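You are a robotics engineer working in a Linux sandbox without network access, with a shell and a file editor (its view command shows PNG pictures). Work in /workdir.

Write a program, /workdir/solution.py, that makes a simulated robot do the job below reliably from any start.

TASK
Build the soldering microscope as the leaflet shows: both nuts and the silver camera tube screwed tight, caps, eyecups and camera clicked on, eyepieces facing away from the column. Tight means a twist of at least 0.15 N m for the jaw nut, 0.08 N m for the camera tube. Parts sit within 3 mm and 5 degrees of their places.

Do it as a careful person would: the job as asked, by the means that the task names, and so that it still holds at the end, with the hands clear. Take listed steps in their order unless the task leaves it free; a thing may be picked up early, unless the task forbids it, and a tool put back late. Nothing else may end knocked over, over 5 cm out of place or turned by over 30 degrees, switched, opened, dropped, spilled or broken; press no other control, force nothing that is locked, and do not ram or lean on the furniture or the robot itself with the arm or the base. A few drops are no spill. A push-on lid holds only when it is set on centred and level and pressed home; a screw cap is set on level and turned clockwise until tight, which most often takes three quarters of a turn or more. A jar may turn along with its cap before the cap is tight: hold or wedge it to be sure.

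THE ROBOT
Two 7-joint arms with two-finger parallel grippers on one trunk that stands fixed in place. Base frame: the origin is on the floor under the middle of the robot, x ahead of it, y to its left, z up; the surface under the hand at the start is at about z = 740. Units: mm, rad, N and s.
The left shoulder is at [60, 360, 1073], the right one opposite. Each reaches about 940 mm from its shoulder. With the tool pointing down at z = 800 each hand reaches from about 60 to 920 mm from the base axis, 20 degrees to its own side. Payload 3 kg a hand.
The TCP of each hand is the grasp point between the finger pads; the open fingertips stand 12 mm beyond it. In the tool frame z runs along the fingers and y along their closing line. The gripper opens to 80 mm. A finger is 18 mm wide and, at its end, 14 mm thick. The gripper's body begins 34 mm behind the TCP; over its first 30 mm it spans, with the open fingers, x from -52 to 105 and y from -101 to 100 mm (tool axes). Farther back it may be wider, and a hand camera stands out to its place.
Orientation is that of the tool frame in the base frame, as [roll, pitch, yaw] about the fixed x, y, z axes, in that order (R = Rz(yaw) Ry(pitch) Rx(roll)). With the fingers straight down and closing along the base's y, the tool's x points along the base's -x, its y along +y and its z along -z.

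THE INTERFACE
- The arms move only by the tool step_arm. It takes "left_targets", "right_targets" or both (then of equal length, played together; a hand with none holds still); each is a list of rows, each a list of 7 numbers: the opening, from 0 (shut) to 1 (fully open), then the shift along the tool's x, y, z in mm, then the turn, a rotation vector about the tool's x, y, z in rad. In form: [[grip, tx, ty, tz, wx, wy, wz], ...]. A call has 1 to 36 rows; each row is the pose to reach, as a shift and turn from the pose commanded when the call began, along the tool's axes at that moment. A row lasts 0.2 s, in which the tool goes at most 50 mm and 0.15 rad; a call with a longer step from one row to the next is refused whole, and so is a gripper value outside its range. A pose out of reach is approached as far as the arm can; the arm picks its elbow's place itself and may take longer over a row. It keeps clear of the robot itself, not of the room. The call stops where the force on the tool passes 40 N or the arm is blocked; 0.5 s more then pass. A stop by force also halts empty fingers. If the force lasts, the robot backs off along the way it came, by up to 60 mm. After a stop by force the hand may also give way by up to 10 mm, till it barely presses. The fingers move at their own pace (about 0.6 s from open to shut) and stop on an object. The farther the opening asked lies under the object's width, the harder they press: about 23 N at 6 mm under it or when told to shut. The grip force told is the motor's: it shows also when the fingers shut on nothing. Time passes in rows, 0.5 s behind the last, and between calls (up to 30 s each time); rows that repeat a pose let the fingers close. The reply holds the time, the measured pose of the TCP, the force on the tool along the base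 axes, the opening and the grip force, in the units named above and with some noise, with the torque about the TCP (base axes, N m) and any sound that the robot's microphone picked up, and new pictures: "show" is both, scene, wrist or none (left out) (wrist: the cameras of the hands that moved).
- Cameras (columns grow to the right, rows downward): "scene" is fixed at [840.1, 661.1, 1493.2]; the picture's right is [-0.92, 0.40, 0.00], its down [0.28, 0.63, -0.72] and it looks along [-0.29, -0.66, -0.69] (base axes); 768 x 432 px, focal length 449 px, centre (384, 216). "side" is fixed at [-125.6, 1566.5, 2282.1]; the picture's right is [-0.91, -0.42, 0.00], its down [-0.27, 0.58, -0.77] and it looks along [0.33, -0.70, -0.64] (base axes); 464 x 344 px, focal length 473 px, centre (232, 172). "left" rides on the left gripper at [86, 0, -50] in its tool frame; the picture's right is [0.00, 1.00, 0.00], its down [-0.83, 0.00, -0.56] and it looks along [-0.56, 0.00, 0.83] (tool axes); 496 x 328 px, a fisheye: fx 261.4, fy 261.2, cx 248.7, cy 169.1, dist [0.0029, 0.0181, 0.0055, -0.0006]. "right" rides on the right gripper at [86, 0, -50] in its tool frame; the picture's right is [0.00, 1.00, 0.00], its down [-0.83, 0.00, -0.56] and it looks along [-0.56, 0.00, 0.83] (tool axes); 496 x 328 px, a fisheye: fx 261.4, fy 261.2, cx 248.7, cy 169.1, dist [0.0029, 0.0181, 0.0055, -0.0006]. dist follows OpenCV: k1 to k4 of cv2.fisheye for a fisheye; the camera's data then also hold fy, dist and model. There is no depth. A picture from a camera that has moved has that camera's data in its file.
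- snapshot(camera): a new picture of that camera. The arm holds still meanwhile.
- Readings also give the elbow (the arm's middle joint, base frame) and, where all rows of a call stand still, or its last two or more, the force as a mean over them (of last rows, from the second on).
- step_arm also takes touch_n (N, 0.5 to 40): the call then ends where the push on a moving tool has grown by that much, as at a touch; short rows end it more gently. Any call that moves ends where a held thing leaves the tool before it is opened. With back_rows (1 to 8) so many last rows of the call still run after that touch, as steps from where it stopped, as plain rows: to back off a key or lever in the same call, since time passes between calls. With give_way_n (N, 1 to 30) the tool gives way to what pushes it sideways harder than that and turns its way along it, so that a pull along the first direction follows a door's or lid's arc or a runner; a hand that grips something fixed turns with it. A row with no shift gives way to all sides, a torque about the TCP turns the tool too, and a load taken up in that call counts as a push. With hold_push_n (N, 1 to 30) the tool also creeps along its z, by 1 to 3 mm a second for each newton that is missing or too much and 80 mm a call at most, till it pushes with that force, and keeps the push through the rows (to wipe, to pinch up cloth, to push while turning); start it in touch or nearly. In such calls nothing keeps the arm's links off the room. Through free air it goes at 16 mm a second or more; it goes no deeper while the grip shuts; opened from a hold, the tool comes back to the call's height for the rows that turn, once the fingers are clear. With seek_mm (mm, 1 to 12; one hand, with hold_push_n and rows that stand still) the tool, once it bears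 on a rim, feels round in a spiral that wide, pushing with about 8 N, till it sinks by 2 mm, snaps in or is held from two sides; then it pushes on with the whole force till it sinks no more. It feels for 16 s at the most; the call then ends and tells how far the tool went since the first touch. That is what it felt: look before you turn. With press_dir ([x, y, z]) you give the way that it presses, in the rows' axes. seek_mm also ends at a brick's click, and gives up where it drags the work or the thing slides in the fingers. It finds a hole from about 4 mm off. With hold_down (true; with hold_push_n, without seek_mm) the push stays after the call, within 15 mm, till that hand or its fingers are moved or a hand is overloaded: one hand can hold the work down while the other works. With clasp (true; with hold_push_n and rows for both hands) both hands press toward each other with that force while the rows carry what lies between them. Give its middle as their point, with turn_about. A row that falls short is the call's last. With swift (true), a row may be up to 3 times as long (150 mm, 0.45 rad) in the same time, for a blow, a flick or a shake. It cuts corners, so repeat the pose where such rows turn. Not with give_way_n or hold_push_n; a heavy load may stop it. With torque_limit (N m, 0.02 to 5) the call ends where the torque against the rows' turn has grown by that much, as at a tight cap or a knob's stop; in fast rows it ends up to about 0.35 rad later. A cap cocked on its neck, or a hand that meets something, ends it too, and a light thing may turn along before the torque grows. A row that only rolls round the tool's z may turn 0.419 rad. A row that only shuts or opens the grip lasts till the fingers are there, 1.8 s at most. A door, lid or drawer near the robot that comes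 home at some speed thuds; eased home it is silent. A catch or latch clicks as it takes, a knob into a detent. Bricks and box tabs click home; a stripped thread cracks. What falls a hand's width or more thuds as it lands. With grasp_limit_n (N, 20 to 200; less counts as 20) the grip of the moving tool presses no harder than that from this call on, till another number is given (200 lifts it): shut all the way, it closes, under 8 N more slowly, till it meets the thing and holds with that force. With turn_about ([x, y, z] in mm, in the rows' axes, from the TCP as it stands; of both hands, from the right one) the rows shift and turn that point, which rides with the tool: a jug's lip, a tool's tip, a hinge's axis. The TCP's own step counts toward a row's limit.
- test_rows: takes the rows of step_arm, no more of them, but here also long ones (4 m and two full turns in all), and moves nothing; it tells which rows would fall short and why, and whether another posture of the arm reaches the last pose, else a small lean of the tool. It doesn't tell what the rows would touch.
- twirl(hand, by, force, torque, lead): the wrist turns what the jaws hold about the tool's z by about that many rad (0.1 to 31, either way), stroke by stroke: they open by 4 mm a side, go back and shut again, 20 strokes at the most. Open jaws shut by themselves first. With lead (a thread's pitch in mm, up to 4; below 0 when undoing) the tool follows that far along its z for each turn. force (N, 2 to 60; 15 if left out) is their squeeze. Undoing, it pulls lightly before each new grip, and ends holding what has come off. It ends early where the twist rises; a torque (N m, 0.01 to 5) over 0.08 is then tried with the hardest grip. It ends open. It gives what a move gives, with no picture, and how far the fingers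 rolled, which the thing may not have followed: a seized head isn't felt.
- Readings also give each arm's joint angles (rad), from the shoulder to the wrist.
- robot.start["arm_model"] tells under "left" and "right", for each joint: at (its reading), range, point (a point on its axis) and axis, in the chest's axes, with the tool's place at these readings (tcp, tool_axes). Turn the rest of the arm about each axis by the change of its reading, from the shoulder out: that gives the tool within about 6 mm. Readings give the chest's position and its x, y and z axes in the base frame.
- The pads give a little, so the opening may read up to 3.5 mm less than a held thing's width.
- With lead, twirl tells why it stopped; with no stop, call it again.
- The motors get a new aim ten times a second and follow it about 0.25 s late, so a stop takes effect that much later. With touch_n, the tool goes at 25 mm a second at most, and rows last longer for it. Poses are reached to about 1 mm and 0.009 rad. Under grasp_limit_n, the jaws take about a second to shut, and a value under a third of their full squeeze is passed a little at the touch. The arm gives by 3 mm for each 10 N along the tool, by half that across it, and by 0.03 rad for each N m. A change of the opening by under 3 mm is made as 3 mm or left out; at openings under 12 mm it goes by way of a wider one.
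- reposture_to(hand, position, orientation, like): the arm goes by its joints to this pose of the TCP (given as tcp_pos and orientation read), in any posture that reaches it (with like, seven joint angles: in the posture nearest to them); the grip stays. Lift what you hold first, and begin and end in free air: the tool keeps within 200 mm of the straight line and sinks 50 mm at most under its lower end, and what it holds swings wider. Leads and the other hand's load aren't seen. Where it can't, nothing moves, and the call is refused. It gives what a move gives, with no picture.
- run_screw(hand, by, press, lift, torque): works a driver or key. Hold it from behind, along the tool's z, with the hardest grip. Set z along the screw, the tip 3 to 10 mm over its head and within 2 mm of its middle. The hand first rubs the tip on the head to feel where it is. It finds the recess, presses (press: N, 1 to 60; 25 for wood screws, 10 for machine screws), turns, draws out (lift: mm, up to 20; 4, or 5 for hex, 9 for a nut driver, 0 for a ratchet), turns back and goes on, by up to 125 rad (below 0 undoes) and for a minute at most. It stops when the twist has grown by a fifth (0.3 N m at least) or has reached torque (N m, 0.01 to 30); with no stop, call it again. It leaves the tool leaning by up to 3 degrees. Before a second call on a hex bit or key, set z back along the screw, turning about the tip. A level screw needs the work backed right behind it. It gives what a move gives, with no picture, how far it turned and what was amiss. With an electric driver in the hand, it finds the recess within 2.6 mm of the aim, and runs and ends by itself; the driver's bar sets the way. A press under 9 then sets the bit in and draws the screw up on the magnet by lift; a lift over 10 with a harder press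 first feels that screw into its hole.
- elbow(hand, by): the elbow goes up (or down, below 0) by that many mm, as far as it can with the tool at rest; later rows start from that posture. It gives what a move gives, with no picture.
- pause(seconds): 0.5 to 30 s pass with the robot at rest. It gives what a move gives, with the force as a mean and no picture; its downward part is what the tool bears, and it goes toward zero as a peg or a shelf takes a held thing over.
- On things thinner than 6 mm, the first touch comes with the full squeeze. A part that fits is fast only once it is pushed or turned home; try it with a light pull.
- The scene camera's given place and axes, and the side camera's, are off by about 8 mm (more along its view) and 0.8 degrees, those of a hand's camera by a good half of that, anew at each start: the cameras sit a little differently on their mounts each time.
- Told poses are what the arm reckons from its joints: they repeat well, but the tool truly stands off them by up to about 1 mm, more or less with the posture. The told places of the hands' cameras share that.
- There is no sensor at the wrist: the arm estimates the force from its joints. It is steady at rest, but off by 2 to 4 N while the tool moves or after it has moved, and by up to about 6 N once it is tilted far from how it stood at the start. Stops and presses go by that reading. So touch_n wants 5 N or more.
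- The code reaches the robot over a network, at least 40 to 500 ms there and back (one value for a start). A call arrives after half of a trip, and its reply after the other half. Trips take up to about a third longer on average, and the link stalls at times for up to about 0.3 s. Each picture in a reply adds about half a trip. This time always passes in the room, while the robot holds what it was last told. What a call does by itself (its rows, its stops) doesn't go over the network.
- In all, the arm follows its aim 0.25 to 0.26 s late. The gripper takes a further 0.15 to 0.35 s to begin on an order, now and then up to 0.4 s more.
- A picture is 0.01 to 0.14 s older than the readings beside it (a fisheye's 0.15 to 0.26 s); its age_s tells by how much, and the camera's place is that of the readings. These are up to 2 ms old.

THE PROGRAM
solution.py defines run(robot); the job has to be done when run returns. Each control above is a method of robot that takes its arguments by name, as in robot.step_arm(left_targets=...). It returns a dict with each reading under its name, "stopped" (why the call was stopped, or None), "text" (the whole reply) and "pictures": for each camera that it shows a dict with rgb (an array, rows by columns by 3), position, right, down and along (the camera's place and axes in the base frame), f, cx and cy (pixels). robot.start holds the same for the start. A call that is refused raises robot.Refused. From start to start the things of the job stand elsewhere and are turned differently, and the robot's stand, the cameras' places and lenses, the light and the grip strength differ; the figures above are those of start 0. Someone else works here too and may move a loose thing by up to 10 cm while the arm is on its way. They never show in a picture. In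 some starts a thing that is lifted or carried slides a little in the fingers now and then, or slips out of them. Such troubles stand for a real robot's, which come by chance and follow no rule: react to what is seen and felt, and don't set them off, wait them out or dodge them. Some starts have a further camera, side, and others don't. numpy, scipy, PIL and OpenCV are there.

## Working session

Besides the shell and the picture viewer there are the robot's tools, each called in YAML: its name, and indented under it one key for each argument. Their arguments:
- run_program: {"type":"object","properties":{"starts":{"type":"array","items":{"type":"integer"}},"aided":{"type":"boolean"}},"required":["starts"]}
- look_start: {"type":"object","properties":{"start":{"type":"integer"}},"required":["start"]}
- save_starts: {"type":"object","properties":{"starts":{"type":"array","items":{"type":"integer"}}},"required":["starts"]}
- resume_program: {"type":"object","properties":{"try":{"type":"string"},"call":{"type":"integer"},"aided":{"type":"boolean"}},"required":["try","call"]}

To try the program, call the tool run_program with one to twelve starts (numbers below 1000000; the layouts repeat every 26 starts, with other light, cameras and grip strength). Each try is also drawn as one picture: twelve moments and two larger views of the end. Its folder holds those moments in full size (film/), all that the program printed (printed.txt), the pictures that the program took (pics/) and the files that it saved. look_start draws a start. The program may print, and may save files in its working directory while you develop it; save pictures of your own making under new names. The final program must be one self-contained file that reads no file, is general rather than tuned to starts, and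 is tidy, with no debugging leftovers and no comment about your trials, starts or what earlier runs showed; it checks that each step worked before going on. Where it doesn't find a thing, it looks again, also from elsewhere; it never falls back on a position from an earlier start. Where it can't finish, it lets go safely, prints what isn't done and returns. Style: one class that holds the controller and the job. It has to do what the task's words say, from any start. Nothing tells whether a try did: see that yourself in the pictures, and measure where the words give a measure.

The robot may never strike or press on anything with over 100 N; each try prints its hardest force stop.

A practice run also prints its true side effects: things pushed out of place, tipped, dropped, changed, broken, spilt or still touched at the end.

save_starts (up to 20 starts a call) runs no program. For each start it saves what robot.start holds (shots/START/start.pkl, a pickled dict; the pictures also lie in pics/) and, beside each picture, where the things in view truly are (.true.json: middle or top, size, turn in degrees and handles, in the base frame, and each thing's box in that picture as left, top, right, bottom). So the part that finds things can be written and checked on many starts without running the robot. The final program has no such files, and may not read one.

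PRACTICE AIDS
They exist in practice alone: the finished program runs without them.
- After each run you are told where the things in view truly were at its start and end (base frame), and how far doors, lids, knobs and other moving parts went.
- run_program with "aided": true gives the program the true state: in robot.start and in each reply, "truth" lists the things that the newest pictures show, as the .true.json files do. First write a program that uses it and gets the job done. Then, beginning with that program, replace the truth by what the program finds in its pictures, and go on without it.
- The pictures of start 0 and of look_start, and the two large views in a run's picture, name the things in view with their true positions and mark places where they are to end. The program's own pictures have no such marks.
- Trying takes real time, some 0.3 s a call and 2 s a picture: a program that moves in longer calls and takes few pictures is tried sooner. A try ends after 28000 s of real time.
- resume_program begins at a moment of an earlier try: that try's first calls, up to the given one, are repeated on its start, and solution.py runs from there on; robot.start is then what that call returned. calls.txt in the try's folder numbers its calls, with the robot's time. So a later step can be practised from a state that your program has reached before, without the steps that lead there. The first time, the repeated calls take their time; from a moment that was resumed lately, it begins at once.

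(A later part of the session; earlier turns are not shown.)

```bash
cd /workdir; cat dev/c5_parts.py dev/c6_fit.py
```

```text
# ---------------------------------------------------------------- the kit

SIDES = (-1, 1)
EYE_TUBES = [pose(-47.5, 31 * side, 116, pitch=-35 * DEG) for side in SIDES]
FLIPPED = pose(roll=PI)

SHAPES = {
    "base": join(
        solid("cream", (240, 170), 0, 17), solid("cream", (230, 160), 17, 20, drawn=False),
        solid("cream", (44.2, 44.2), 20, 70, pose(85), (21.3, 21.3)),
        *[solid("metal", 2.8, 20, 27.7, pose(-25, 68 * side)) for side in SIDES]),
    "holder": join(
        solid("blue", (153.7, 51.7), 0, 11.9), solid("blue", (63.5, 22), 11.9, 17.8),
        *[join(solid("blue", (28, 34.7), 11.9, 19.8, pose(45.75 * side)),
               solid("blue", (38.6, 3.6), 11.9, 21.5, pose(40.45 * side, 19.15)),
               solid("blue", (38.6, 3.6), 11.9, 21.5, pose(40.45 * side, -19.15)),
               solid("metal", 3.0, 19.8, 35.5, pose(47 * side)),
               solid("black", 3.2, 11.9, 12, pose(68 * side))) for side in SIDES]),
    "board": join(solid("green", (61.8, 33.9), 0, 1.7), solid("metal", (24, 34), 1.7, 4.1)),
    "tray": join(
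        solid("cyan", (61.4, 59.6), 0, 3),
        *[solid("cyan", (5.3, 53.3), 3, 11.9, pose(19 * side)) for side in SIDES]),
    "jaw": join(
        solid("metal", (23.7, 33.9), 0, 10, pose(-0.2)),
        solid("metal", (10.8, 33.9), -0.5, 0, pose(15.85, 0, 6.6, pitch=39 * DEG)),
        solid("black", 3.3, 10, 10.1)),
    "nut": join(solid("black", 7.0, 0, 4, drawn=False), solid("black", 11.8, 4, 14, bore=3.1)),
    "column": solid("metal", (20, 20), 0, 200),
    "block": solid("foam", (64, 64), 0, 35, bore=(24.5, 24.5)),
    "sleeve": solid("black", 18.1, 0, 70, bore=14.4),
    "arm": join(
        solid("cream", (40.2, 40.2), 0, 58, bore=(22, 22)),
        solid("cream", (35.5, 35.7), 0.5, 43.5, pose(-37.85)),
        solid("cream", (25, 31.8), 0, 14.6, pose(-68.1)),
        solid("cream", 35.1, 0, 15.9, pose(-110), 27.1),
        *[solid("black", 13.6, 22, 36, pose(-39, 0, 28, roll=side * PI / 2)) for side in SIDES]),
    "cap": solid("black", (27.6, 27.6), 0, 16),
    "ring": join(solid("white", 26.1, 0, 26.2, bore=21.2), solid("white", 29.7, 26.2, 36.5, bore=21.2)),
    "lens": join(
        solid("black", 20.1, 0, 18.2), solid("black", 25.8, 18.2, 29, bore=16.15),
        solid("red", 25.85, 21.3, 24.4, bore=25.0)),
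    "head": join(
        solid("black", 15.5, 0, 22, drawn=False), solid("cream", 27.8, 22, 66.5),
        solid("black", 28.65, 36.4, 52.3), solid("cream", (64, 49.8), 64.4, 96.1, pose(5.1)),
        solid("metal", 8.9, 96.1, 96.5, pose(19.1)), solid("metal", 5.5, 96.5, 103, pose(19.1), drawn=False),
        *[join(solid("black", 14.8, -21.8, 0, tube, 12.3), solid("cream", 17.05, -49, -21.8, tube))
          for tube in EYE_TUBES]),
    "stand": solid("foam", 42.0, 0, 24, bore=18.0),
    "tube": join(
        solid("metal", 13.4, 0, 34.1), solid("black", 9.25, -0.2, 0),
        solid("black", 8.8, 34.1, 34.3), solid("black", 4.3, 40.7, 40.9),
        *[solid("black", 8.45 - 0.68 * k, 34.3 + k, 35.3 + k, drawn=False) for k in range(6)]),
    "camera": join(
        solid("black", 14.2, 0, 8.2, drawn=False), solid("red", 21.85, 8.2, 35.3),
        solid("black", 15.9, 37.3, 37.5)),
    "eyepiece": join(
        solid("metal", 11.2, 0, 19.2), solid("black", 14.55, 19.2, 40),
        solid("black", 11.85, 40, 46.8), solid("glass", 8.8, 46.8, 47)),
    "cup": join(
        solid("black", 15.9, 0, 10, bore=12.6), solid("black", 17.9, 10, 13.9, bore=12.6),
        solid("black", 17.9, 13.9, 16.7, bore=17.8)),
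    "leaflet": join(solid("white", (2, 420), 0, 297, pose(1, pitch=29 * DEG)),
                    solid("unknown", (300, 400), 0, 12, pose(160), drawn=False)),
}


def part(count, turns, rest=np.eye(4), rack=None, alike=1):
    """How many there are, in how many turns it is the same (0 if round), how it lies ready on the
    bench and on what, and in how many turns it might be mistaken for itself."""
    return SimpleNamespace(count=count, turns=turns, rest=rest, rack=rack, alike=alike)


KIT = {
    "base": part(1, 1, alike=2), "leaflet": part(1, 1, alike=2), "holder": part(1, 2),
    "arm": part(1, 1), "head": part(1, 1, pose(z=4), "stand"), "column": part(1, 4, pose(z=5), "block"),
    "board": part(1, 2, pose(z=12), "tray", 4), "ring": part(1, 0), "lens": part(1, 0),
    "camera": part(1, 0), "sleeve": part(1, 0), "eyepiece": part(2, 0), "cup": part(2, 0),
    "cap": part(1, 4), "nut": part(2, 0), "jaw": part(2, 1, alike=4),
    "tube": part(1, 0, pose(-17, 0, 13.4, pitch=PI / 2), alike=2),
}


def ready_shape(kind):
    """A part as it lies ready on the bench, with its rack."""
    entry = KIT[kind]
    return join(placed(SHAPES[kind], entry.rest), *([SHAPES[entry.rack]] if entry.rack else []))


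def solids_of(thing):
    return placed(SHAPES[thing.kind], thing.T)


def symmetries(kind):
    count = KIT[kind].turns or 24
    return [pose(yaw=2 * PI * k / count) for k in range(count)]


def grips(width, z, floor, x=0.0, yaw=0.0, tilts=(0, 15, -15, 30, -30, 45, 60), cost=0.0):
    """Ways to hold a part of that width at (x, z), the fingertips staying above a floor.

    The tool leans about its closing line by each tilt; above 0 that raises the camera.
    """
    found = []
    for tilt in np.array(tilts) * DEG:
        height = max(z, floor + 12 * np.cos(tilt) + 9.3 * abs(np.sin(tilt)))
        T = pose(x, 0, height, yaw) @ TOOL_DOWN @ pose(pitch=tilt)
        found.append(SimpleNamespace(T=T, width=width, tilt=tilt, cost=cost, skew=0.0))
    return found


def both_ways(*place, yaw=0.0, **options):
    return grips(*place, yaw=yaw, **options) + grips(*place, yaw=yaw + PI, **options)


def or_askew(square):
    """A light part may also be taken askew: the pads then turn it square."""
    return square + [SimpleNamespace(**vars(grip) | {"cost": 2.0, "skew": skew})
                     for grip in square for skew in (-0.2, 0.2)]


def end_to_end(length):
    """Ways to hold a round part that lies on its side by its two ends."""
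    return [SimpleNamespace(T=pose(4.5, 0, length / 2, pitch=-PI / 2) @ pose(yaw=side * PI / 2),
                            width=length, tilt=0.0, cost=1.5, skew=0.0) for side in SIDES]


GRIPS = {
    "holder": (both_ways(51.7, 0, 1.5, 22) + both_ways(41.9, 0, 13, 31, cost=0.3)
               + both_ways(51.7, 0, 1.5, 46, cost=0.6)),
    "board": grips(33.9, 0, -4.2),
    "jaw": or_askew(both_ways(33.9, 0, 2.8)),
    "nut": grips(23.6, 0, 1.8),
    "column": grips(20, 183, 0),
    "sleeve": grips(36.2, 58, 0, tilts=(0, 30, 45, 70, 80, 90)),
    "arm": both_ways(40.2, 53, 0) + both_ways(31.8, 0, 1.5, -66, cost=0.5),
    "cap": or_askew(grips(27.6, 0, 1.8)),
    "ring": grips(59.1, 0, 27.3),
    "lens": grips(51.7, 0, 19.8),
    "head": both_ways(54, 85, 0, 8),
    "tube": (grips(26.8, 27, 0, tilts=(0, 15, -15, 30, -30))
             + grips(26.8, 21, 0, 3.5, tilts=(45, 60, 75, 90, 105, 120))
             + grips(26.8, 21, 0, -3.5, tilts=(-45, -60, -75, -90)) + end_to_end(40.9)
             + grips(26.8, 24, 0, 11, tilts=(60,), cost=2.0) + grips(26.8, 11, 0, 11, tilts=(120,), cost=2.0)),
    "camera": grips(43.7, 27, 0),
    "eyepiece": grips(29.1, 34, 0),
    "cup": grips(35.9, 0, 3.0) + grips(35.9, 20, 0, tilts=(52,)),
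}

# Ways to set the fingertips on top of a part.
PUSHES = {kind: grips(width, 0, top, tilts=(0, 15, -15, 30, 52))
          for kind, width, top in (("cap", -8, 16), ("camera", 2, 37.5), ("cup", 12, 16.6))}


def step(name, support, seat, lead, thread=0.0, torque=0.0, click=False):
    """A part goes to a seat on its support along its own z. It meets the support lead mm before
    the seat. Over the last mm of thread it is screwed, till it takes that torque."""
    return SimpleNamespace(name=name, kind=name.split()[-1], support=support, seat=seat, lead=lead,
                           thread=thread, torque=torque, click=click)


STEPS = [
    step("holder", "base", pose(-25, 0, 20, PI / 2), 8),
    step("board", "holder", pose(z=17.8), 4),
    step("first jaw", "holder", pose(-47, 0, 19.8), 15.7),
    step("second jaw", "holder", pose(47, 0, 19.8, PI), 15.7),
    step("first nut", "holder", pose(-47, 0, 29.8), 5.7, thread=5.7, torque=0.15),
    step("second nut", "holder", pose(47, 0, 29.8), 5.7, thread=5.7, torque=0.15),
    step("column", "base", pose(85, 0, 20), 50),
    step("sleeve", "column", pose(z=50), 150),
    step("arm", "column", pose(z=120), 80),
    step("cap", "column", pose(z=188), 12, click=True),
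    step("ring", "arm", pose(-110, 0, -10.3), 26.2),
    step("lens", "ring", pose(z=18.8), 18.2),
    step("head", "lens", pose(z=7), 22),
    step("tube", "head", pose(19.1, 0, 96.1), 7, thread=3.0, torque=0.08),
    step("camera", "tube", pose(z=34.1), 7, click=True),
    step("first eyepiece", "head", EYE_TUBES[0] @ pose(z=-19.2), 19.2),
    step("second eyepiece", "head", EYE_TUBES[1] @ pose(z=-19.2), 19.2),
    step("first cup", "first eyepiece", pose(z=40), 6.8, click=True),
    step("second cup", "second eyepiece", pose(z=40), 6.8, click=True),
]


def microscope(base):
    """The solids of the base at this pose and of each step's part on it."""
    poses = {"base": base}
    for entry in STEPS:
        poses[entry.name] = poses[entry.support] @ entry.seat
    return [placed(SHAPES[name.split()[-1]], T) for name, T in poses.items()]


# ---------------------------------------------------------------- the room

FULLY_OPEN = 80.0
UP = np.array([0.0, 0.0, 1.0])
BENCH = solid("bench", (3000, 3000), TABLE_Z - 100, TABLE_Z, drawn=False)


def keep_out(x0, x1, y0, y1, height):
    return solid("unknown", (x1 - x0, y1 - y0), 0, height, pose((x0 + x1) / 2, (y0 + y1) / 2), drawn=False)


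def layer(height):
    """The space over the bench up to a height."""
    return placed(keep_out(200, 1700, -1500, 1500, height), pose(z=TABLE_Z))


UNSEEN_ROOM = join(BENCH, layer(245), placed(keep_out(-1500, 1500, -640, -540, 1300), pose(z=TABLE_Z)))

# The walls and the other work on the bench, from the bench's near right corner.
SURROUNDINGS = join(keep_out(-1000, 2000, -110, -5, 1300), keep_out(705, 800, -100, 2000, 1300),
                    keep_out(330, 700, 1085, 2000, 400), keep_out(0, 330, 1095, 2000, 30))


# ---------------------------------------------------------------- fitting shapes to pictures

VIEW_DOUBT = np.array([0.2, 0.2, 0.2, 0.0006, 0.0006, 0.0006])
MOUNT_DOUBT = np.array([6.0, 6.0, 6.0, 0.012, 0.012, 0.012])
TRIAL_MOVES = np.vstack([np.zeros(6), qmc.Halton(6, seed=0).random(1000) * 4 - 2])


def guess(shape, T, doubt, axes=None):
    """A shape at a pose, with the doubt of each shift and turn along some axes (else level ones)."""
    return SimpleNamespace(shape=shape, T=T, start=T, doubt=np.array(doubt, float), move=np.zeros(6),
                           axes=pose(*T[:3, 3]) if axes is None else axes, support=0.0, seen=0.0)


def level_doubt(shift, turn, height=0.5, tilt=1e-4):
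    return [shift, shift, height, tilt, tilt, turn]


def twist_slopes(axes, points, slope):
    """How the misses change with a small shift and turn of the points along some axes."""
    local = slope @ axes[:3, :3]
    return np.c_[local, np.cross(apply(inverse(axes), points), local)]


def set_move(item, move):
    item.move = move
    item.T = rigid(item.axes @ from_twist(move) @ inverse(item.axes) @ item.start)


def sightings(item, views, scene, reach):
    """The item's edge points in each view that shows it, searched so many pixels to each side."""
    found = []
    for k, view in enumerate(views):
        solids = placed(item.shape, item.T)
        centres = solids["T"][:, :3, 3]
        margin = np.linalg.norm(solids["half"], axis=1) / np.linalg.norm(centres - view.T[:3, 3], axis=1)
        if in_picture(view, project(view, centres), -margin[:, None] * view.focal[0]).any():
            edges = visible_edges(view, solids, scene)
            if len(edges.points) >= 5:
                find_edges(view, edges, reach)
                found.append((k, edges, apply(inverse(item.T), edges.points)))
    return found


def coarse_fit(item, views, scene):
    """Tries moves all over the item's range of doubt, improves the best few and keeps the best."""
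    radius = np.linalg.norm(apply(inverse(item.axes) @ item.T, item.shape["T"][:, :3, 3]), axis=1).max() + 15
    span = np.linalg.norm(item.doubt[:3]) + radius * np.linalg.norm(item.doubt[3:])
    nearest = min(np.linalg.norm(view.T[:3, 3] - item.axes[:3, 3]) for view in views)
    reach = int(np.clip(2 * span * views[0].focal[0] / nearest, 4, 26))
    rows = [np.c_[twist_slopes(item.axes, e.points, edge_slopes(views[k], e, e.points)) * item.doubt,
                  e.trust, e.offset, e.strength ** 2 / (e.strength ** 2 + 1)]
            for k, e, _ in sightings(item, views, scene, reach)]
    if not rows:
        return
    rows = np.vstack(rows).astype(np.float32)
    rows = rows[::1 + len(rows) // 450]
    slopes, trust, (offsets, clear) = rows[:, :6], rows[:, 6], np.split(rows[:, 7:], 2, 1)

    def judge(moves, width):
        misses = offsets - (moves.astype(np.float32) @ slopes.T)[..., None]
        agreement = clear / (1 + (misses / width) ** 2)
        return agreement.max(2) @ trust * (1 - 0.008 * dot(moves, moves)), misses, agreement

    moves = TRIAL_MOVES[np.r_[0, np.argsort(-judge(TRIAL_MOVES, 1 + reach / 10)[0])[:20]]]
    for width in np.geomspace(1 + reach / 8, 1, 9):
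        _, misses, agreement = judge(moves, width)
        best = agreement.argmax(2)[..., None]
        weights = np.take_along_axis(agreement, best, 2) ** 2 * trust[:, None] / width ** 2
        pull = (weights * np.take_along_axis(misses, best, 2))[..., 0] @ slopes - moves
        moves = moves + np.linalg.solve(slopes.T @ (weights * slopes) + np.eye(6), pull[..., None])[..., 0]
    set_move(item, moves[judge(moves, 1.0)[0].argmax()] * item.doubt)


def fine_fit(items, views, scene, widths=(2.0, 0.9), calibrate=False):
    """Moves the items till their edges lie on those in the views, and notes how well they do.

    Each view may be a little off. When calibrating, so may each camera's mount: these errors
    are returned.
    """
    doubt = np.concatenate([np.tile(MOUNT_DOUBT if calibrate else VIEW_DOUBT, 2),
                            np.tile(VIEW_DOUBT, len(views)), *[item.doubt for item in items]])
    state = np.zeros((2 + len(views) + len(items), 6))
    state[2 + len(views):] = [item.move for item in items]
    moved = [SimpleNamespace(**vars(view)) for view in views]
    for width in widths:
        seen = [sightings(item, moved, join(scene, *[placed(o.shape, o.T) for o in items if o is not item]),
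                          int(2 * width + 1)) for item in items]
        for _ in range(4):
            normal, pull = np.diag(doubt ** -2), -state.ravel() / doubt ** 2
            for i, item in enumerate(items):
                total, item.seen = 0.0, 0.0
                for k, edges, own in seen[i]:
                    points = apply(item.T, own)
                    miss, weight = match_edges(moved[k], edges, points, width)
                    slope = edge_slopes(moved[k], edges, points)
                    by_camera = -twist_slopes(moved[k].T, points, slope)
                    J = np.c_[by_camera, by_camera, twist_slopes(item.axes, points, slope)]
                    blocks = np.array([HANDS.index(views[k].hand), 2 + k, 2 + len(views) + i])
                    at = (6 * blocks[:, None] + np.arange(6)).ravel()
                    normal[np.ix_(at, at)] += J.T @ (J * weight[:, None]) / width ** 2
                    pull[at] += J.T @ (weight * miss) / width ** 2
                    total, item.seen = total + weight.sum(), item.seen + edges.trust.sum()
                item.support = total / (item.seen + 3)
            spread_left = np.linalg.inv(normal)
            state += (spread_left @ pull).reshape(-1, 6)
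            for k, view in enumerate(views):
                moved[k].T = view.T @ from_twist(state[HANDS.index(view.hand)] + state[2 + k])
            for i, item in enumerate(items, 2 + len(views)):
                set_move(item, state[i].copy())
                item.error = np.sqrt(np.diag(spread_left)[6 * i:6 * i + 6])
    return dict(zip(HANDS, state[:2]))


def fit(shape, T, doubt, views, scene, axes=None):
    item = guess(shape, T, doubt, axes)
    coarse_fit(item, views, scene)
    fine_fit([item], views, scene)
    return item


def information(view, solids, others, axes):
    """How firmly a view would fix the shifts and turns of the solids along some axes."""
    edges = visible_edges(view, solids, others, 6.0)
    J = twist_slopes(axes, edges.points, edge_slopes(view, edges, edges.points))
    return J.T @ (J * edges.trust[:, None]) * 20 / (edges.trust.sum() + 20)
```

```bash
cd /workdir; cat dev/c7_search.py dev/c8_plan.py dev/j1_core.py
```

```text
# ---------------------------------------------------------------- searching the bench

# The share of a shape's edges that has to show: to be worth a closer look, to count as seen where
# it is expected, and to count as found.
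HINT, FAINT, CLEAR = 0.17, 0.25, 0.38

SEARCH_ORDER = (("column", "head", "arm", "holder", "board"),
                ("sleeve", "eyepiece", "ring", "camera", "lens", "cup", "cap", "nut"), ("jaw", "tube"))


def bench_grid(bounds, cell):
    x, y = np.meshgrid(np.arange(*bounds[:2], cell), np.arange(*bounds[2:], cell), indexing="ij")
    return np.stack([x, y, np.full(x.shape, TABLE_Z)], -1).astype(np.float32)


def search_image(view):
    """The picture's logarithm, with a fourth layer that is 1 where the hand is not in the way."""
    if not hasattr(view, "layers"):
        rows, columns = view.image.shape[:2]
        pixels = np.stack(np.meshgrid(np.arange(2, columns, 4), np.arange(2, rows, 4)), -1)
        free = cast(view.blockers, view.T[:3, 3], pixel_rays(view, pixels.reshape(-1, 2)))[1] < 0
        free = ndimage.binary_erosion(free.reshape(pixels.shape[:2]), iterations=3, border_value=1)
        view.layers = np.dstack([cv2.GaussianBlur(np.log(view.image + 25), (0, 0), 0.9),
                                 cv2.resize(free.astype(np.float32), (columns, rows))])
    return view.layers


def edge_map(views, grid):
    """Over a level grid, the edges that the views agree on: complex numbers at twice their angle."""
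    total, count = np.zeros(grid.shape[:2], np.complex64), np.zeros(grid.shape[:2], np.float32)
    for view in views:
        near = np.linalg.norm(grid[..., :2] - view.T[:2, 3], axis=-1) < 1.3 * (view.T[2, 3] - TABLE_Z)
        if near.any():
            part = np.ix_(near.any(1), near.any(0))
            pixels = project(view, grid[part])
            flat = sample(search_image(view), pixels)
            seen = near[part] & in_picture(view, pixels, 5) & (flat[..., 3] > 0.9)
            slope = cv2.Sobel(flat, -1, 0, 1)[..., :3] + 1j * cv2.Sobel(flat, -1, 1, 0)[..., :3]
            total[part] += seen * (slope ** 2).sum(-1) / ((abs(slope) ** 2).sum(-1) + 0.35)
            count[part] += seen
    return total / (count + 0.7)


def outline(shape):
    """The level edges that a shape on the bench shows from all round: points, angles and weights."""
    found = []
    for bearing in np.arange(0.3, 2 * PI, PI / 3):
        camera = pose(0, 0, TABLE_Z, bearing, -0.5) @ pose(z=470, roll=PI)
        blank = {"rgb": np.zeros((500, 500, 3)), "f": 330, "cx": 250, "cy": 250}
        found.append(visible_edges(make_view(blank, camera), placed(shape, pose(z=TABLE_Z)), BENCH, 2.0))
    points, tangents, trust = (np.concatenate([getattr(e, name) for e in found])
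                               for name in ("points", "tangents", "trust"))
    heights = np.round((points[:, 2] - TABLE_Z) / 4).astype(int).clip(0)
    trust = trust * (abs(tangents[:, 2]) < 0.6) * (heights < 55)
    shares = np.bincount(heights, trust) / trust.sum()
    keep = (trust > 0) & np.isin(heights, np.argsort(-shares)[:6]) & (shares[heights] > 0.03)
    normals = np.arctan2(tangents[:, 1], tangents[:, 0]) + PI / 2
    return points[keep, :2], 4 * heights[keep], normals[keep], trust[keep] / trust[keep].sum()


def likely_poses(shape, turns, views, bounds, maps, count, scene):
    """The free places on the bench where the edges in the views look most like the shape's."""
    points, heights, normals, weights = outline(shape)
    middle = (points.min(0) + points.max(0)) / 2
    radius = np.linalg.norm(points - middle, axis=1).max()
    cell = 2.5 if radius < 50 else 5.0
    grid, half = bench_grid(bounds, cell), int(radius / cell) + 2
    for height in set(heights):
        if (height, cell) not in maps:
            maps[height, cell] = edge_map(views, grid + np.float32([0, 0, height]))
    steps = int(np.ceil(2 * PI / turns * radius / (1.6 * cell))) if turns else 1
    best, best_yaw = np.zeros(grid.shape[:2]), np.zeros(grid.shape[:2])
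    for yaw in np.arange(steps) * 2 * PI / max(turns, 1) / steps:
        cells = np.round((points - middle) @ pose(yaw=yaw)[:2, :2].T / cell).astype(int) + half
        score = 0
        for height in set(heights):
            kernel, level = np.zeros((2 * half + 1,) * 2, np.complex64), heights == height
            np.add.at(kernel, tuple(cells[level].T), weights[level] * np.exp(2j * (normals[level] + yaw)))
            for part in (np.real, np.imag):
                score = score + cv2.filter2D(part(maps[height, cell]), -1, part(kernel),
                                             borderType=cv2.BORDER_CONSTANT)
        best_yaw[score > best], best = yaw, np.maximum(best, score)
    best *= distances(scene, grid + [0, 0, 8]) > 6
    peaks = np.argwhere((best == ndimage.maximum_filter(best, int(radius / cell) + 3)) & (best > 0.08))
    peaks = sorted(map(tuple, peaks), key=lambda peak: -best[peak])[:count]
    return [pose(*grid[peak], best_yaw[peak]) @ pose(*-middle) for peak in peaks if best[peak] > 0.35 * best.max()]


def best_views(views, point, count):
    """The views that have a point nearest and in sight."""
    def remoteness(view):
        pixel = project(view, point)[None]
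        hidden = not in_picture(view, pixel[0], 10) or sample(search_image(view), pixel)[0, 3] < 0.5
        return np.linalg.norm(point - view.T[:3, 3]) + 1000 * hidden
    return sorted(views, key=remoteness)[:count]


def bench_corner(views):
    """The pose of the bench's near right corner, from the two long straight edges that meet there."""
    grid = bench_grid((120, 1000, -850, 500), 2.5)
    edges = edge_map(views, grid)
    lines = []
    for yaw in np.arange(-10, 10.1, 0.5) * DEG:
        spot = np.round(apply(pose(yaw=-yaw), grid)[..., :2] / 2.5).astype(int) + 600
        along = np.real(edges * np.exp(-2j * yaw))
        near = np.bincount(spot[..., 0].ravel(), (along * (grid[..., 0] < 600)).ravel())
        ahead = (spot[..., 0] > near.argmax()) & (grid[..., 1] < -440)
        right = np.bincount(spot[..., 1].ravel(), (-along * ahead).ravel())
        near, right = (ndimage.gaussian_filter1d(sums, 1.0) for sums in (near, right))
        lines.append((near.max() + right.max(), yaw, near.argmax(), right.argmax()))
    _, yaw, x, y = max(lines)
    return pose(yaw=yaw) @ pose(2.5 * (x - 600), 2.5 * (y - 600), TABLE_Z)


# ---------------------------------------------------------------- postures

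def posture_costs(arm, Q):
    """How awkward postures are: near a joint's stop, stretched, or with the elbow out or down."""
    points, axes, _ = arm_links(arm, Q)
    room = np.minimum(Q - arm.limits[:, 0], arm.limits[:, 1] - Q)
    return (12 * (np.maximum(0.45 - room, 0) ** 2).sum(1) + 6 * np.maximum(1.15 - Q[:, 3], 0) ** 2
            + 2 * axes[:, 3, 2] ** 2 + 0.05 * (Q[:, [2, 4]] ** 2).sum(1)
            + 3 * (points[:, 3, 2] < points[:, 4, 2] - 150))


def link_clearance(arm, Q, scene):
    """The least gap between the links and the scene or the arm's own pedestal, and the tool poses."""
    centres, tools = arm_balls(arm, Q)
    gaps = (distances(scene, centres) - BALL_RADII).min(1)
    own = (distances(arm.pedestal, centres[:, 5:]) - BALL_RADII[5:]).min(1)
    return np.minimum(gaps, own + 15), tools


def carried_clearance(points, tools, scene):
    """The least gap between the scene and points that ride with the tool, for each tool pose."""
    return distances(scene, points @ tools[:, :3, :3].transpose(0, 2, 1) + tools[:, None, :3, 3]).min(1)


def straight_legs(arm, start, end):
    """Postures that split a joint move so that the tool keeps near a straight line on each leg."""
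    share = np.linspace(0, 1, 9)[:, None]
    path = arm_links(arm, start + share * (end - start))[2][:, :3, 3]
    bulge = np.linalg.norm(path - path[0] - share * (path[-1] - path[0]), axis=1).max()
    if bulge < 130 and path[:, 2].min() > min(path[0, 2], path[-1, 2]) - 30:
        return [end]
    middle = (start + end) / 2
    return straight_legs(arm, start, middle) + straight_legs(arm, middle, end)


def shortest_way(lengths):
    """The nodes from the first to the second of a graph (0 is no link), or none."""
    before = csgraph.dijkstra(lengths, indices=1, return_predecessors=True)[1]
    way = [0] if before[0] >= 0 else []
    while way and way[-1] != 1:
        way.append(int(before[way[-1]]))
    return way


def aimed_tool(mount, eye, bearing, slant):
    """The tool pose that has its camera at the eye, looking along a bearing at a slant from below."""
    camera = pose(*eye, bearing) @ pose(pitch=-slant) @ pose(yaw=PI / 2, roll=PI)
    return camera @ inverse(mount)


def opening_for(grip):
    return min(grip.width + 2 * JAW_PLAY, FULLY_OPEN)


def parking_pose(arm):
    return pose(330, 20 + 390 * arm.side, 1300) @ TOOL_DOWN


# Places of a hand camera over the left half of the bench: x, y, bearing and slant in degrees.
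OVERVIEW = [(330, 330, 0, 15), (330, 90, 0, 15), (480, 60, -30, 5), (470, 200, -80, 12),
            (660, 90, 15, 28), (640, 330, 0, 28), (640, 260, 85, 15), (430, 290, 45, 18)]

# Bearings and slants in degrees from which the left camera sees the base to be calibrated.
CALIBRATION = [(-90, 35), (-20, 10), (-20, 48), (60, 35)]

HOVER = 70.0    # How far over a grasp or a seat's mouth the hand looks first.
JAW_PLAY = 5.0    # The gap between each open finger and the part.
SQUEEZE = 8.0    # How far under a part's width the fingers are told to shut.
GIVE = 0.3    # By how many mm the arm gives for each newton.
MOST_AWKWARD = 9.0    # The highest cost of a grasp that is still used.


# ---------------------------------------------------------------- the controller and the job

class MicroscopeBuilder:
    """Drives the two arms and builds the microscope. A step that goes wrong raises RuntimeError."""

    def __init__(self, robot):
        self.robot = robot
        self.now, self.sounds = dict(robot.start), []
        self.arms, self.aim, self.opening, self.mount = {}, {}, {}, {}
        for hand in HANDS:
            arm = read_arm(robot.start["arm_model"][hand], robot.start["chest position"])
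            arm.pedestal = solid("unknown", 90, 600, 1170, pose(*arm.point[0][:2]))
            arm.side = np.sign(arm.point[0][1])
            self.arms[hand] = arm
            self.aim[hand] = self.tool(hand)
            self.opening[hand] = FULLY_OPEN
            self.mount[hand] = inverse(self.tool(hand)) @ camera_pose(robot.start["pictures"][hand])
        self.held, self.stance = dict.fromkeys(HANDS), dict.fromkeys(HANDS)
        self.things, self.built, self.hints = [], {}, {kind: [] for kind in KIT}
        self.room, self.bounds = UNSEEN_ROOM, None
        self.chance = np.random.default_rng(0)

    # ------------------------------------------------------------ readings and plain moves

    def call(self, control, **options):
        try:
            reply = getattr(self.robot, control)(**options)
        except self.robot.Refused as refusal:
            raise RuntimeError(f"{control} was refused: {refusal}") from refusal
        self.now.update(reply)
        self.sounds += [line for line in reply["text"].splitlines() if line.startswith("heard")]
        return reply

    def tool(self, hand):
        return pose(*self.now[hand + "_tcp_pos"], *self.now[hand + "_orientation"][::-1])

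    def joints(self, hand):
        return np.array(self.now[hand + "_joint angles"], float)

    def glide(self, hand, goal=None, opening=None, step=40.0, rest=0, **options):
        """Sets the fingers, then moves the tool straight by so many mm a row. Tells whether it got there.

        Only a move that feels its way may stop short.
        """
        goal = self.aim[hand] if goal is None else goal
        wait = opening is not None
        if wait:
            self.opening[hand] = float(np.clip(opening, 0, FULLY_OPEN))
        while True:
            way = to_twist(inverse(self.aim[hand]) @ goal)
            turn = 0.06 if "torque_limit" in options else 0.41 if abs(way[:5]).max() < 1e-6 else 0.12
            count = max(1, int(np.ceil(max(np.linalg.norm(way[:3]) / step, np.linalg.norm(way[3:]) / turn))))
            shares = np.minimum(np.arange(1 - wait, count + rest + 1) / count, 1)
            rows = [[self.opening[hand] / FULLY_OPEN, *(way * share).tolist()] for share in shares[:36]]
            reply = self.call("step_arm", **{hand + "_targets": rows}, **options)
            self.aim[hand] = rigid(self.aim[hand] @ from_twist(rows[-1][1:]))
            short = reply["stopped"] or "out of reach" in reply["text"]
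            if short or "hold_push_n" in options:
                self.aim[hand] = self.tool(hand)
                if "left the tool" in reply["text"] or not options.keys() & {"touch_n", "hold_push_n", "torque_limit"}:
                    raise RuntimeError(f"the {hand} hand stopped short: {reply['stopped'] or 'out of reach'}")
                return not short
            if len(shares) <= 36:
                return True
            wait = False

    def look(self, hand, goal=None):
        """Moves there and takes a picture with that hand's camera."""
        self.glide(hand, goal, rest=2, show="wrist")
        picture = self.now["pictures"].get(hand) or self.call("snapshot", camera=hand)["pictures"][hand]
        tool = self.tool(hand)
        view = make_view(picture, tool @ self.mount[hand], hand,
                         placed(hand_solids(self.now[hand + "_grip_width"]), tool))
        view.tool = tool
        return view

    # ------------------------------------------------------------ moves through the room

    def scene(self, *without):
        """The solids of the room and of all things that are not in a hand."""
        skip = [*without, *self.held.values()]
        return join(self.room, *[solids_of(t) for t in self.things if not any(t is s for s in skip)])

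    def obstacles(self, hand):
        """The scene, the other arm, and the space in which parts that are missing may stand."""
        other = HANDS[hand == "left"]
        centres = arm_balls(self.arms[other], self.joints(other))[0][0]
        return join(self.scene(), self.arms[other].pedestal, solid("unknown", 115, -110, 15, self.tool(other)),
                    *[solid("unknown", 0.9 * r, -r, r, pose(*c)) for c, r in zip(centres, BALL_RADII)],
                    *[layer(tops(ready_shape(kind)).max()) for kind in GRIPS if self.missing(kind)])

    def riding_points(self, hand):
        """Points on the hand and on what it holds, in the tool frame."""
        points = list(hand_points(self.now[hand + "_grip_width"]))
        if self.held[hand]:
            points.append(apply(self.held[hand].in_hand, surface_points(SHAPES[self.held[hand].kind], 14)))
        return np.vstack(points)

    def posture(self, hand, T, scene, near=None, pull=0.03):
        """The cost and the joint angles of the best posture at a tool pose."""
        arm = self.arms[hand]
        Q = arm_postures(arm, T)
        if not len(Q):
            return np.inf, None
        near = self.joints(hand) if near is None else near
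        costs = posture_costs(arm, Q) + pull * ((Q - near) ** 2).sum(1)
        best = np.argsort(costs)[:60]
        gaps = link_clearance(arm, Q[best], scene)[0]
        costs = np.where(gaps > 5, costs[best] + (np.maximum(55 - gaps, 0) / 30) ** 2, np.inf)
        return costs.min(), Q[best[costs.argmin()]]

    def lifted_postures(self, hand, q, scene):
        """Postures like this one, with the tool higher up and drawn in."""
        arm = self.arms[hand]
        T, found = arm_links(arm, q)[2][0], []
        inward = np.r_[unit(arm.point[0][:2] - T[:2, 3]), 0]
        for height in (900, 990, 1080, 1170, 1260):
            for draw in (0, 50, 120) if height > T[2, 3] + 30 else ():
                cost, lifted = self.posture(hand, shifted(T, inward * draw + UP * (height - T[2, 3])), scene, q, 1.0)
                if cost < 5:
                    found.append(lifted)
                    break
        return found

    def stray_postures(self, hand, start, goal, scene, count):
        """Postures somewhere between two others, with the tool at chance places over the bench."""
        arm, found = self.arms[hand], []
        for share in self.chance.random(count):
            near = start + share * (goal - start)
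            T = pose(yaw=self.chance.normal(0, 0.4)) @ arm_links(arm, near)[2][0]
            T[:3, 3] = self.chance.uniform((250, -400, 950), (700, 400, 1330))
            cost, q = self.posture(hand, T, scene, near, 0.3)
            if cost < 6:
                found.append(q)
        return found

    def route(self, hand, goal):
        """Postures by which the arm gets to the goal posture, clear of everything."""
        arm, points, start = self.arms[hand], self.riding_points(hand), self.joints(hand)
        scene = self.obstacles(hand)

        def gaps(Q):
            links, tools = link_clearance(arm, Q, scene)
            return np.minimum(links, carried_clearance(points, tools, join(scene, arm.pedestal))), tools[:, :3, 3]

        def clear(a, b):
            along, path = gaps(np.linspace(a, b, 3 + int(abs(b - a).max() / 0.05)))
            wanted = np.minimum(*[along[end] - 3 + 0.25 * np.linalg.norm(path - path[end], axis=1) for end in (0, -1)])
            return (along >= np.minimum(wanted, 28)).all()

        if clear(start, goal):
            return [goal]
        nodes, tried = [start, goal], {(0, 1): False}
        more = self.lifted_postures(hand, start, scene) + self.lifted_postures(hand, goal, scene)
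        for _ in range(6):
            nodes += [q for q in more if gaps(q)[0][0] > 18]
            lengths = np.linalg.norm(np.array(nodes)[:, None] - nodes, axis=2) + 0.3
            while True:
                for (i, j), is_clear in tried.items():
                    if not is_clear:
                        lengths[i, j] = lengths[j, i] = 0
                way = shortest_way(lengths)
                untried = [leg for leg in map(tuple, map(sorted, zip(way, way[1:]))) if leg not in tried]
                if not untried:
                    break
                tried[untried[0]] = clear(*[nodes[k] for k in untried[0]])
            if way:
                return [nodes[k] for k in way[1:]]
            more = self.stray_postures(hand, start, goal, scene, 20)
        raise RuntimeError(f"no clear way for the {hand} arm")

    def swing(self, hand, q, T, splits=3):
        """Moves an arm by its joints. With a load a long move may be refused, and is then halved."""
        angles = Rotation.from_matrix(T[:3, :3]).as_euler("xyz")
        try:
            reply = self.call("reposture_to", hand=hand, position=T[:3, 3].tolist(),
                              orientation=angles.tolist(), like=q.tolist())
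        except RuntimeError:
            if not splits:
                return self.glide(hand, T)
            middle = (self.joints(hand) + q) / 2
            self.swing(hand, middle, arm_links(self.arms[hand], middle)[2][0], splits - 1)
            return self.swing(hand, q, T, splits - 1)
        self.aim[hand] = self.tool(hand) if reply["stopped"] else T
        if reply["stopped"]:
            raise RuntimeError(f"the {hand} arm was stopped: {reply['stopped']}")

    def travel(self, hand, T, q=None):
        """Takes the tool to a pose in free air, round whatever is in the way."""
        arm = self.arms[hand]
        if q is None:
            cost, q = self.posture(hand, T, self.obstacles(hand))
            if cost == np.inf:
                raise RuntimeError(f"the {hand} arm cannot reach there")
        for via in self.route(hand, q):
            self.stance[hand] = None
            for leg in straight_legs(arm, self.joints(hand), via):
                self.swing(hand, leg, T if leg is q else arm_links(arm, leg)[2][0])

    def park(self, hand):
        T = parking_pose(self.arms[hand])
        if np.linalg.norm(self.tool(hand)[:3, 3] - T[:3, 3]) > 20:
            self.travel(hand, T)

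    def make_way(self, hand):
        self.park(HANDS[hand == "left"])

    def reach_for(self, stance):
        """Takes a hand to where its straight way to a grasp begins."""
        hand = stance.hand
        self.make_way(hand)
        self.travel(hand, stance.high, stance.q)
        self.stance[hand] = stance
        if not self.held[hand]:
            self.opening[hand] = opening_for(stance.grip)

    def back_off(self, hand):
        """Draws a hand back along that straight way."""
        stance = self.stance[hand]
        way = unit(stance.way)
        left = (stance.high[:3, 3] - self.aim[hand][:3, 3]) @ way
        if left > 20:
            self.glide(hand, shifted(self.aim[hand], 15 * way), step=5)
        if left > 3:
            self.glide(hand, shifted(self.aim[hand], (stance.high[:3, 3] - self.aim[hand][:3, 3]) @ way * way))
```

```bash
cd /workdir; cat dev/j2_see.py dev/j3_plan.py
```

```text
    # ------------------------------------------------------------ finding things

    def look_from(self, hand, point, bearing, slant, distance):
        """A picture of a point from the nearest clear place in that direction, if there is one."""
        self.make_way(hand)
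        scene, points = self.obstacles(hand), self.riding_points(hand)
        back = -apply(pose(yaw=bearing, pitch=-slant), [0, 0, -1.0])
        for further in range(0, 240, 30):
            T = aimed_tool(self.mount[hand], point + back * (distance + further), bearing, slant)
            if carried_clearance(points, T[None], join(scene, self.arms[hand].pedestal))[0] > 30:
                cost, q = self.posture(hand, T, scene)
                if cost < 2.5:
                    self.travel(hand, T, q)
                    return [self.look(hand)]
        return []

    def overview(self, stray=0.0):
        """Pictures from high up that cover the bench, from places that stray so far from the usual."""
        views = []
        for hand in HANDS:
            side = self.arms[hand].side
            for x, y, bearing, slant in OVERVIEW:
                eye = np.r_[[x, y * side] + self.chance.uniform(-stray, stray, 2), 1130]
                views += self.look_from(hand, eye, bearing * side * DEG, slant * DEG, 0)
        return views

    def look_about(self, point):
        """Close pictures of a place from several sides."""
        views = []
        for hand in sorted(HANDS, key=lambda hand: np.linalg.norm(self.arms[hand].point[0] - point)):
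            ahead = np.arctan2(*(point - self.arms[hand].point[0])[1::-1])
            for turn, slant in ((-1.1, 0.5), (0, 0.15), (0, 0.7), (1.1, 0.5)) if len(views) < 3 else ():
                views += self.look_from(hand, point, ahead + turn, slant, 200)
        return views

    def calibrate(self, base, views):
        """Corrects each camera's mount, and the views, by how the base plate looks in them."""
        item = guess(SHAPES["base"], base.T, level_doubt(6, 0.04, 0.7))
        errors = fine_fit([item], views, self.scene(base), (5, 3, 1.5, 0.9), calibrate=True)
        base.T = item.T
        for hand in HANDS:
            self.mount[hand] = self.mount[hand] @ from_twist(errors[hand])
        for view in views:
            view.T = view.tool @ self.mount[view.hand]

    def missing(self, kind):
        return KIT[kind].count - sum(thing.kind == kind for thing in self.things)

    def add(self, kind, T):
        """A thing has a support once it is built on. One that only sits there has a way to be lifted."""
        thing = SimpleNamespace(kind=kind, T=T, rack=None, support=None, lift=None, fast=False)
        self.things.append(thing)
        return thing

    def forget(self, thing, place):
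        """Takes a thing for missing, and notes where to look for it first."""
        self.things = [other for other in self.things if other is not thing and other is not thing.rack]
        self.hints[thing.kind] = [np.r_[place[:2], TABLE_Z]]

    def find_base(self, views):
        """The base is found before the cameras are calibrated, so each trial fit calibrates them."""
        trials = []
        for T in likely_poses(SHAPES["base"], 1, views, self.bounds, {}, 3, self.room):
            for yaw in (0, PI):
                trials.append(guess(SHAPES["base"], T @ pose(yaw=yaw), level_doubt(6, 0.04, 0.7)))
                fine_fit(trials[-1:], best_views(views, T[:3, 3], 8), BENCH, (4, 2, 1), calibrate=True)
        best = max(trials, key=lambda item: item.support, default=None)
        if best is None or best.support < FAINT:
            raise RuntimeError("the base is not found")
        return self.add("base", best.T)

    def candidates(self, kind, views, bounds, maps):
        """Fits of a part at the likeliest places, each with the support for a pose that looks alike."""
        entry, shape, scene = KIT[kind], ready_shape(kind), self.scene()
        turns = entry.turns or int(entry.alike > 1)
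        doubt = [4, 15, 0.5, 1e-4, 0.02, 0.02] if kind == "leaflet" else level_doubt(4, 0.1 if turns else 1e-4)
        for T in likely_poses(shape, turns, views, bounds, maps, 4 + 3 * entry.count, scene):
            near = best_views(views, T[:3, 3] + 10 * UP, 6)
            poses = [T @ pose(yaw=2 * PI * k / entry.alike) for k in range(max(1, entry.alike // max(turns, 1)))]
            *rivals, best = sorted((fit(shape, turned, doubt, near, scene, turned) for turned in poses),
                                   key=lambda item: item.support)
            best.kind, best.rival = kind, rivals[-1].support if rivals else 0.0
            yield best

    def find(self, kinds, views, place=None):
        """Adds the missing things of these kinds that the views show clearly on the bench, all over
        it or round a place, and notes where others may lie."""
        bounds, maps = np.array(self.bounds), {}
        if place is not None:
            bounds = np.clip(np.repeat(place[:2], 2) + [-140, 140, -140, 140], bounds[[0, 0, 2, 2]], bounds[[1, 1, 3, 3]])
        items = [item for kind in filter(self.missing, kinds) for item in self.candidates(kind, views, bounds, maps)]
        hints = {kind: [] for kind in kinds}
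        for item in sorted(items, key=lambda item: -item.support):
            kind, points = item.kind, apply(item.T, surface_points(item.shape[item.shape["drawn"]], 10))
            if not self.missing(kind) or distances(join(*map(solids_of, self.things)), points).min() < -4:
                continue
            close = place is not None and np.linalg.norm(item.T[:3, 3] - place) < 40
            if item.support > CLEAR and (close or kind == "leaflet" or item.rival < 0.85 * item.support):
                thing = self.add(kind, item.T @ KIT[kind].rest)
                thing.rack = KIT[kind].rack and self.add(KIT[kind].rack, item.T)
            elif item.support > (HINT if place is None else FAINT) and not close:
                hints[kind].append(item.T[:3, 3])
        for kind in kinds:
            self.hints[kind] = hints[kind][:3] + self.hints[kind]

    def search(self, kind):
        """Looks for the missing parts of a kind: where they may lie, and then all over the bench."""
        for _ in range(10):
            if not self.missing(kind):
                self.hints[kind] = []
                return
            place = self.hints[kind].pop(0) if self.hints[kind] else None
            views = self.overview(40) if place is None else self.look_about(place)
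            if views:
                self.find([kind], views, place)
        raise RuntimeError(f"a {kind} is not found")

    def account_for_parts(self):
        for kinds in SEARCH_ORDER:
            for kind in kinds:
                self.search(kind)

    def survey(self):
        """Finds the bench, the base and the parts, and calibrates the hand cameras on the way."""
        views = self.overview(0 if self.bounds is None else 40)
        corner = bench_corner(views)
        x, y = corner[:2, 3]
        self.bounds = (x + 12, x + 650, y + 15, y + 1180)
        self.room, self.things = join(BENCH, placed(SURROUNDINGS, corner)), []
        base = self.built["base"] = self.find_base(views)
        self.calibrate(base, views)
        self.find(SEARCH_ORDER[0], views)
        self.find(["leaflet"], views)
        for hand in HANDS[::-1]:
            for bearing, slant in CALIBRATION:
                views += self.look_from(hand, apply(base.T, [10, 0, 25]),
                                        bearing * self.arms[hand].side * DEG, slant * DEG, 200)
        self.calibrate(base, views)
        for kinds in SEARCH_ORDER:
            self.find(kinds, views)

    # ------------------------------------------------------------ choosing a grasp

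    def stances(self, hand, grip, poses, way, scene):
        """The cheapest of the part's poses for a hand with that grip, which comes and goes by a way."""
        body, fingers = hand_points(opening_for(grip))
        scene_now = join(scene, self.arms[hand].pedestal)
        best = SimpleNamespace(cost=np.inf)
        for T in poses:
            tool = T @ grip.T
            path = np.array([shifted(tool, way * share) for share in (0, 0.07, 0.2, 0.45, 0.7, 1)])
            if tool[2, 2] > 0.3 or not len(arm_postures(self.arms[hand], tool, 0.1)):
                continue
            body_gap = carried_clearance(body, path, scene_now).min()
            finger_gap = carried_clearance(fingers, path[:4], scene_now).min()
            cost = (max(22 - body_gap, 0) ** 2 / 150 + max(5 - finger_gap, 0) ** 2 / 15
                    + 0.75 * angle_between(way, -tool[:3, 2]) ** 2)
            if body_gap < 2.5 or finger_gap < 0.5 or cost > best.cost:
                continue
            low_cost, low = self.posture(hand, tool, scene, pull=0.02)
            if cost + low_cost < best.cost:
                high_cost, high = self.posture(hand, path[-1], scene, low, 1.0)
                cost += max(low_cost, (low_cost + high_cost) / 2)
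                if cost < best.cost:
                    best = SimpleNamespace(cost=cost, hand=hand, grip=grip, T=T, way=way, high=path[-1], q=high)
        return best

    def best_stance(self, options, poses, way, scene):
        """The cheapest hand and grip for a part that stays where it is."""
        return min((self.stances(hand, grip, poses, way, scene) for grip in options for hand in HANDS),
                   key=lambda stance: stance.cost)

    def plan(self, things, goals, way, away=(), most=MOST_AWKWARD):
        """The cheapest choice of a thing, a hand and a grip to take it to one of the goal poses, if
        there is one with some other things out of the way."""
        best = SimpleNamespace(cost=most, thing=None)
        for thing in things:
            scene, lift = self.scene(thing, *away), HOVER * UP if thing.lift is None else thing.lift
            for grip in sorted(GRIPS[thing.kind], key=lambda grip: grip.cost + grip.tilt ** 2):
                starts = [thing.T @ pose(yaw=grip.skew) @ turn for turn in symmetries(thing.kind)]
                for hand in HANDS if grip.cost + 0.4 < best.cost else ():
                    take = self.stances(hand, grip, starts, lift, scene)
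                    if grip.cost + take.cost < best.cost:
                        put = self.stances(hand, grip, goals, way, scene)
                        cost = grip.cost + take.cost + put.cost
                        if cost < best.cost:
                            best = SimpleNamespace(cost=cost, thing=thing, take=take, put=put)
        return best if best.thing else None

    def roomy_places(self, thing):
        """The places on the bench where a hand has most room, also once the microscope stands."""
        grid = bench_grid((self.bounds[0] + 45, 760, -400, 400), 15).reshape(-1, 3)
        scene = join(self.scene(thing)[1:], *microscope(self.built["base"].T))
        room = np.minimum(distances(scene, grid + 5 * UP) + 65,
                          distances(scene[tops(scene) > TABLE_Z + 36], grid + 36 * UP)).clip(0, 140)
        room -= 0.1 * abs(grid[:, 0] - 560) + 0.03 * np.linalg.norm(grid - thing.T[:3, 3], axis=1)
        for _ in range(5):
            place = grid[room.argmax()]
            room[np.linalg.norm(grid - place, axis=1) < 70] = -1e3
            yield place

    def plan_aside(self, thing, away=(), goals=None, way=None):
        """A plan that takes a part to a roomy place, and to one from where it can go on to the goals."""
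        entry, scene = KIT[thing.kind], self.scene(thing)[1:]
        is_round = entry.turns == 0 and entry.alike == 1
        rest = np.eye(4) if entry.rack else entry.rest
        for place in self.roomy_places(thing) if thing.kind not in ("head", "board") else ():
            rests = []
            for yaw in [0] if is_round else np.arange(0, 2 * PI / max(entry.turns, 1), PI / 4):
                there = SimpleNamespace(kind=thing.kind, T=pose(*place, yaw) @ rest, lift=None)
                if (distances(scene, surface_points(solids_of(there), 15)).min() > 20
                        and (goals is None or self.plan([there], goals, way, [thing]))):
                    rests += [there.T @ turn for turn in symmetries(thing.kind)]
            plan = rests and self.plan([thing], rests, HOVER * UP, away, MOST_AWKWARD + 3)
            if plan:
                return plan

    def loose(self, kind=None):
        return [thing for thing in self.things
                if thing.kind in GRIPS and thing.support is None and kind in (None, thing.kind)]

    def set_aside(self, thing, goals=None, way=None, keep=()):
        """Moves a part to a roomy place, or else the neighbour that is in the way of it."""
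        def gap(other):
            return distances(solids_of(other), thing.T[:3, 3])

        keep = [thing, *keep]
        neighbours = sorted((other for other in self.loose() if other.kind not in ("head", "board")
                             and gap(other) < 170 and not any(other is kept for kept in keep)),
                            key=lambda other: (other.rack is not None, gap(other)))
        plan = self.plan_aside(thing, (), goals, way)
        if plan:
            self.pick(plan)
            return self.set_down(plan.put)
        for count, neighbour in enumerate(neighbours, 1):
            away = neighbours[:count]
            if goals and self.plan([thing], goals, way, away) or self.plan_aside(thing, away, goals, way):
                return self.set_aside(neighbour, keep=keep)
        raise RuntimeError(f"no hand can get at the {thing.kind}")

    def cost_by_then(self, thing, step):
        """How awkward a loose part will be to take at its step, if the microscope is near it by then."""
        before = STEPS[:STEPS.index(step)]
        grown = join(*microscope(self.built["base"].T)[:len(before) + 1])
        if thing.rack or distances(grown, thing.T[:3, 3]) > 220:
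            return 0.0
        gone = [other for earlier in before for other in self.loose(earlier.kind)]
        scene, cost = join(self.scene(thing, *gone), grown), np.inf
        for grip, hand in product(GRIPS[thing.kind], HANDS):
            if cost > 3:
                starts = [thing.T @ pose(yaw=grip.skew) @ turn for turn in symmetries(thing.kind)]
                cost = min(cost, grip.cost + self.stances(hand, grip, starts, HOVER * UP, scene).cost)
        return cost

    def make_room(self):
        """Sets aside the parts that will be hard to take once the microscope has grown."""
        for step in STEPS:
            self.account_for_parts()
            for thing in self.loose(step.kind):
                cost = self.cost_by_then(thing, step)
                plan = cost > 3 and self.plan_aside(thing)
                if plan and plan.cost < cost - 1:
                    self.pick(plan)
                    self.set_down(plan.put)
```

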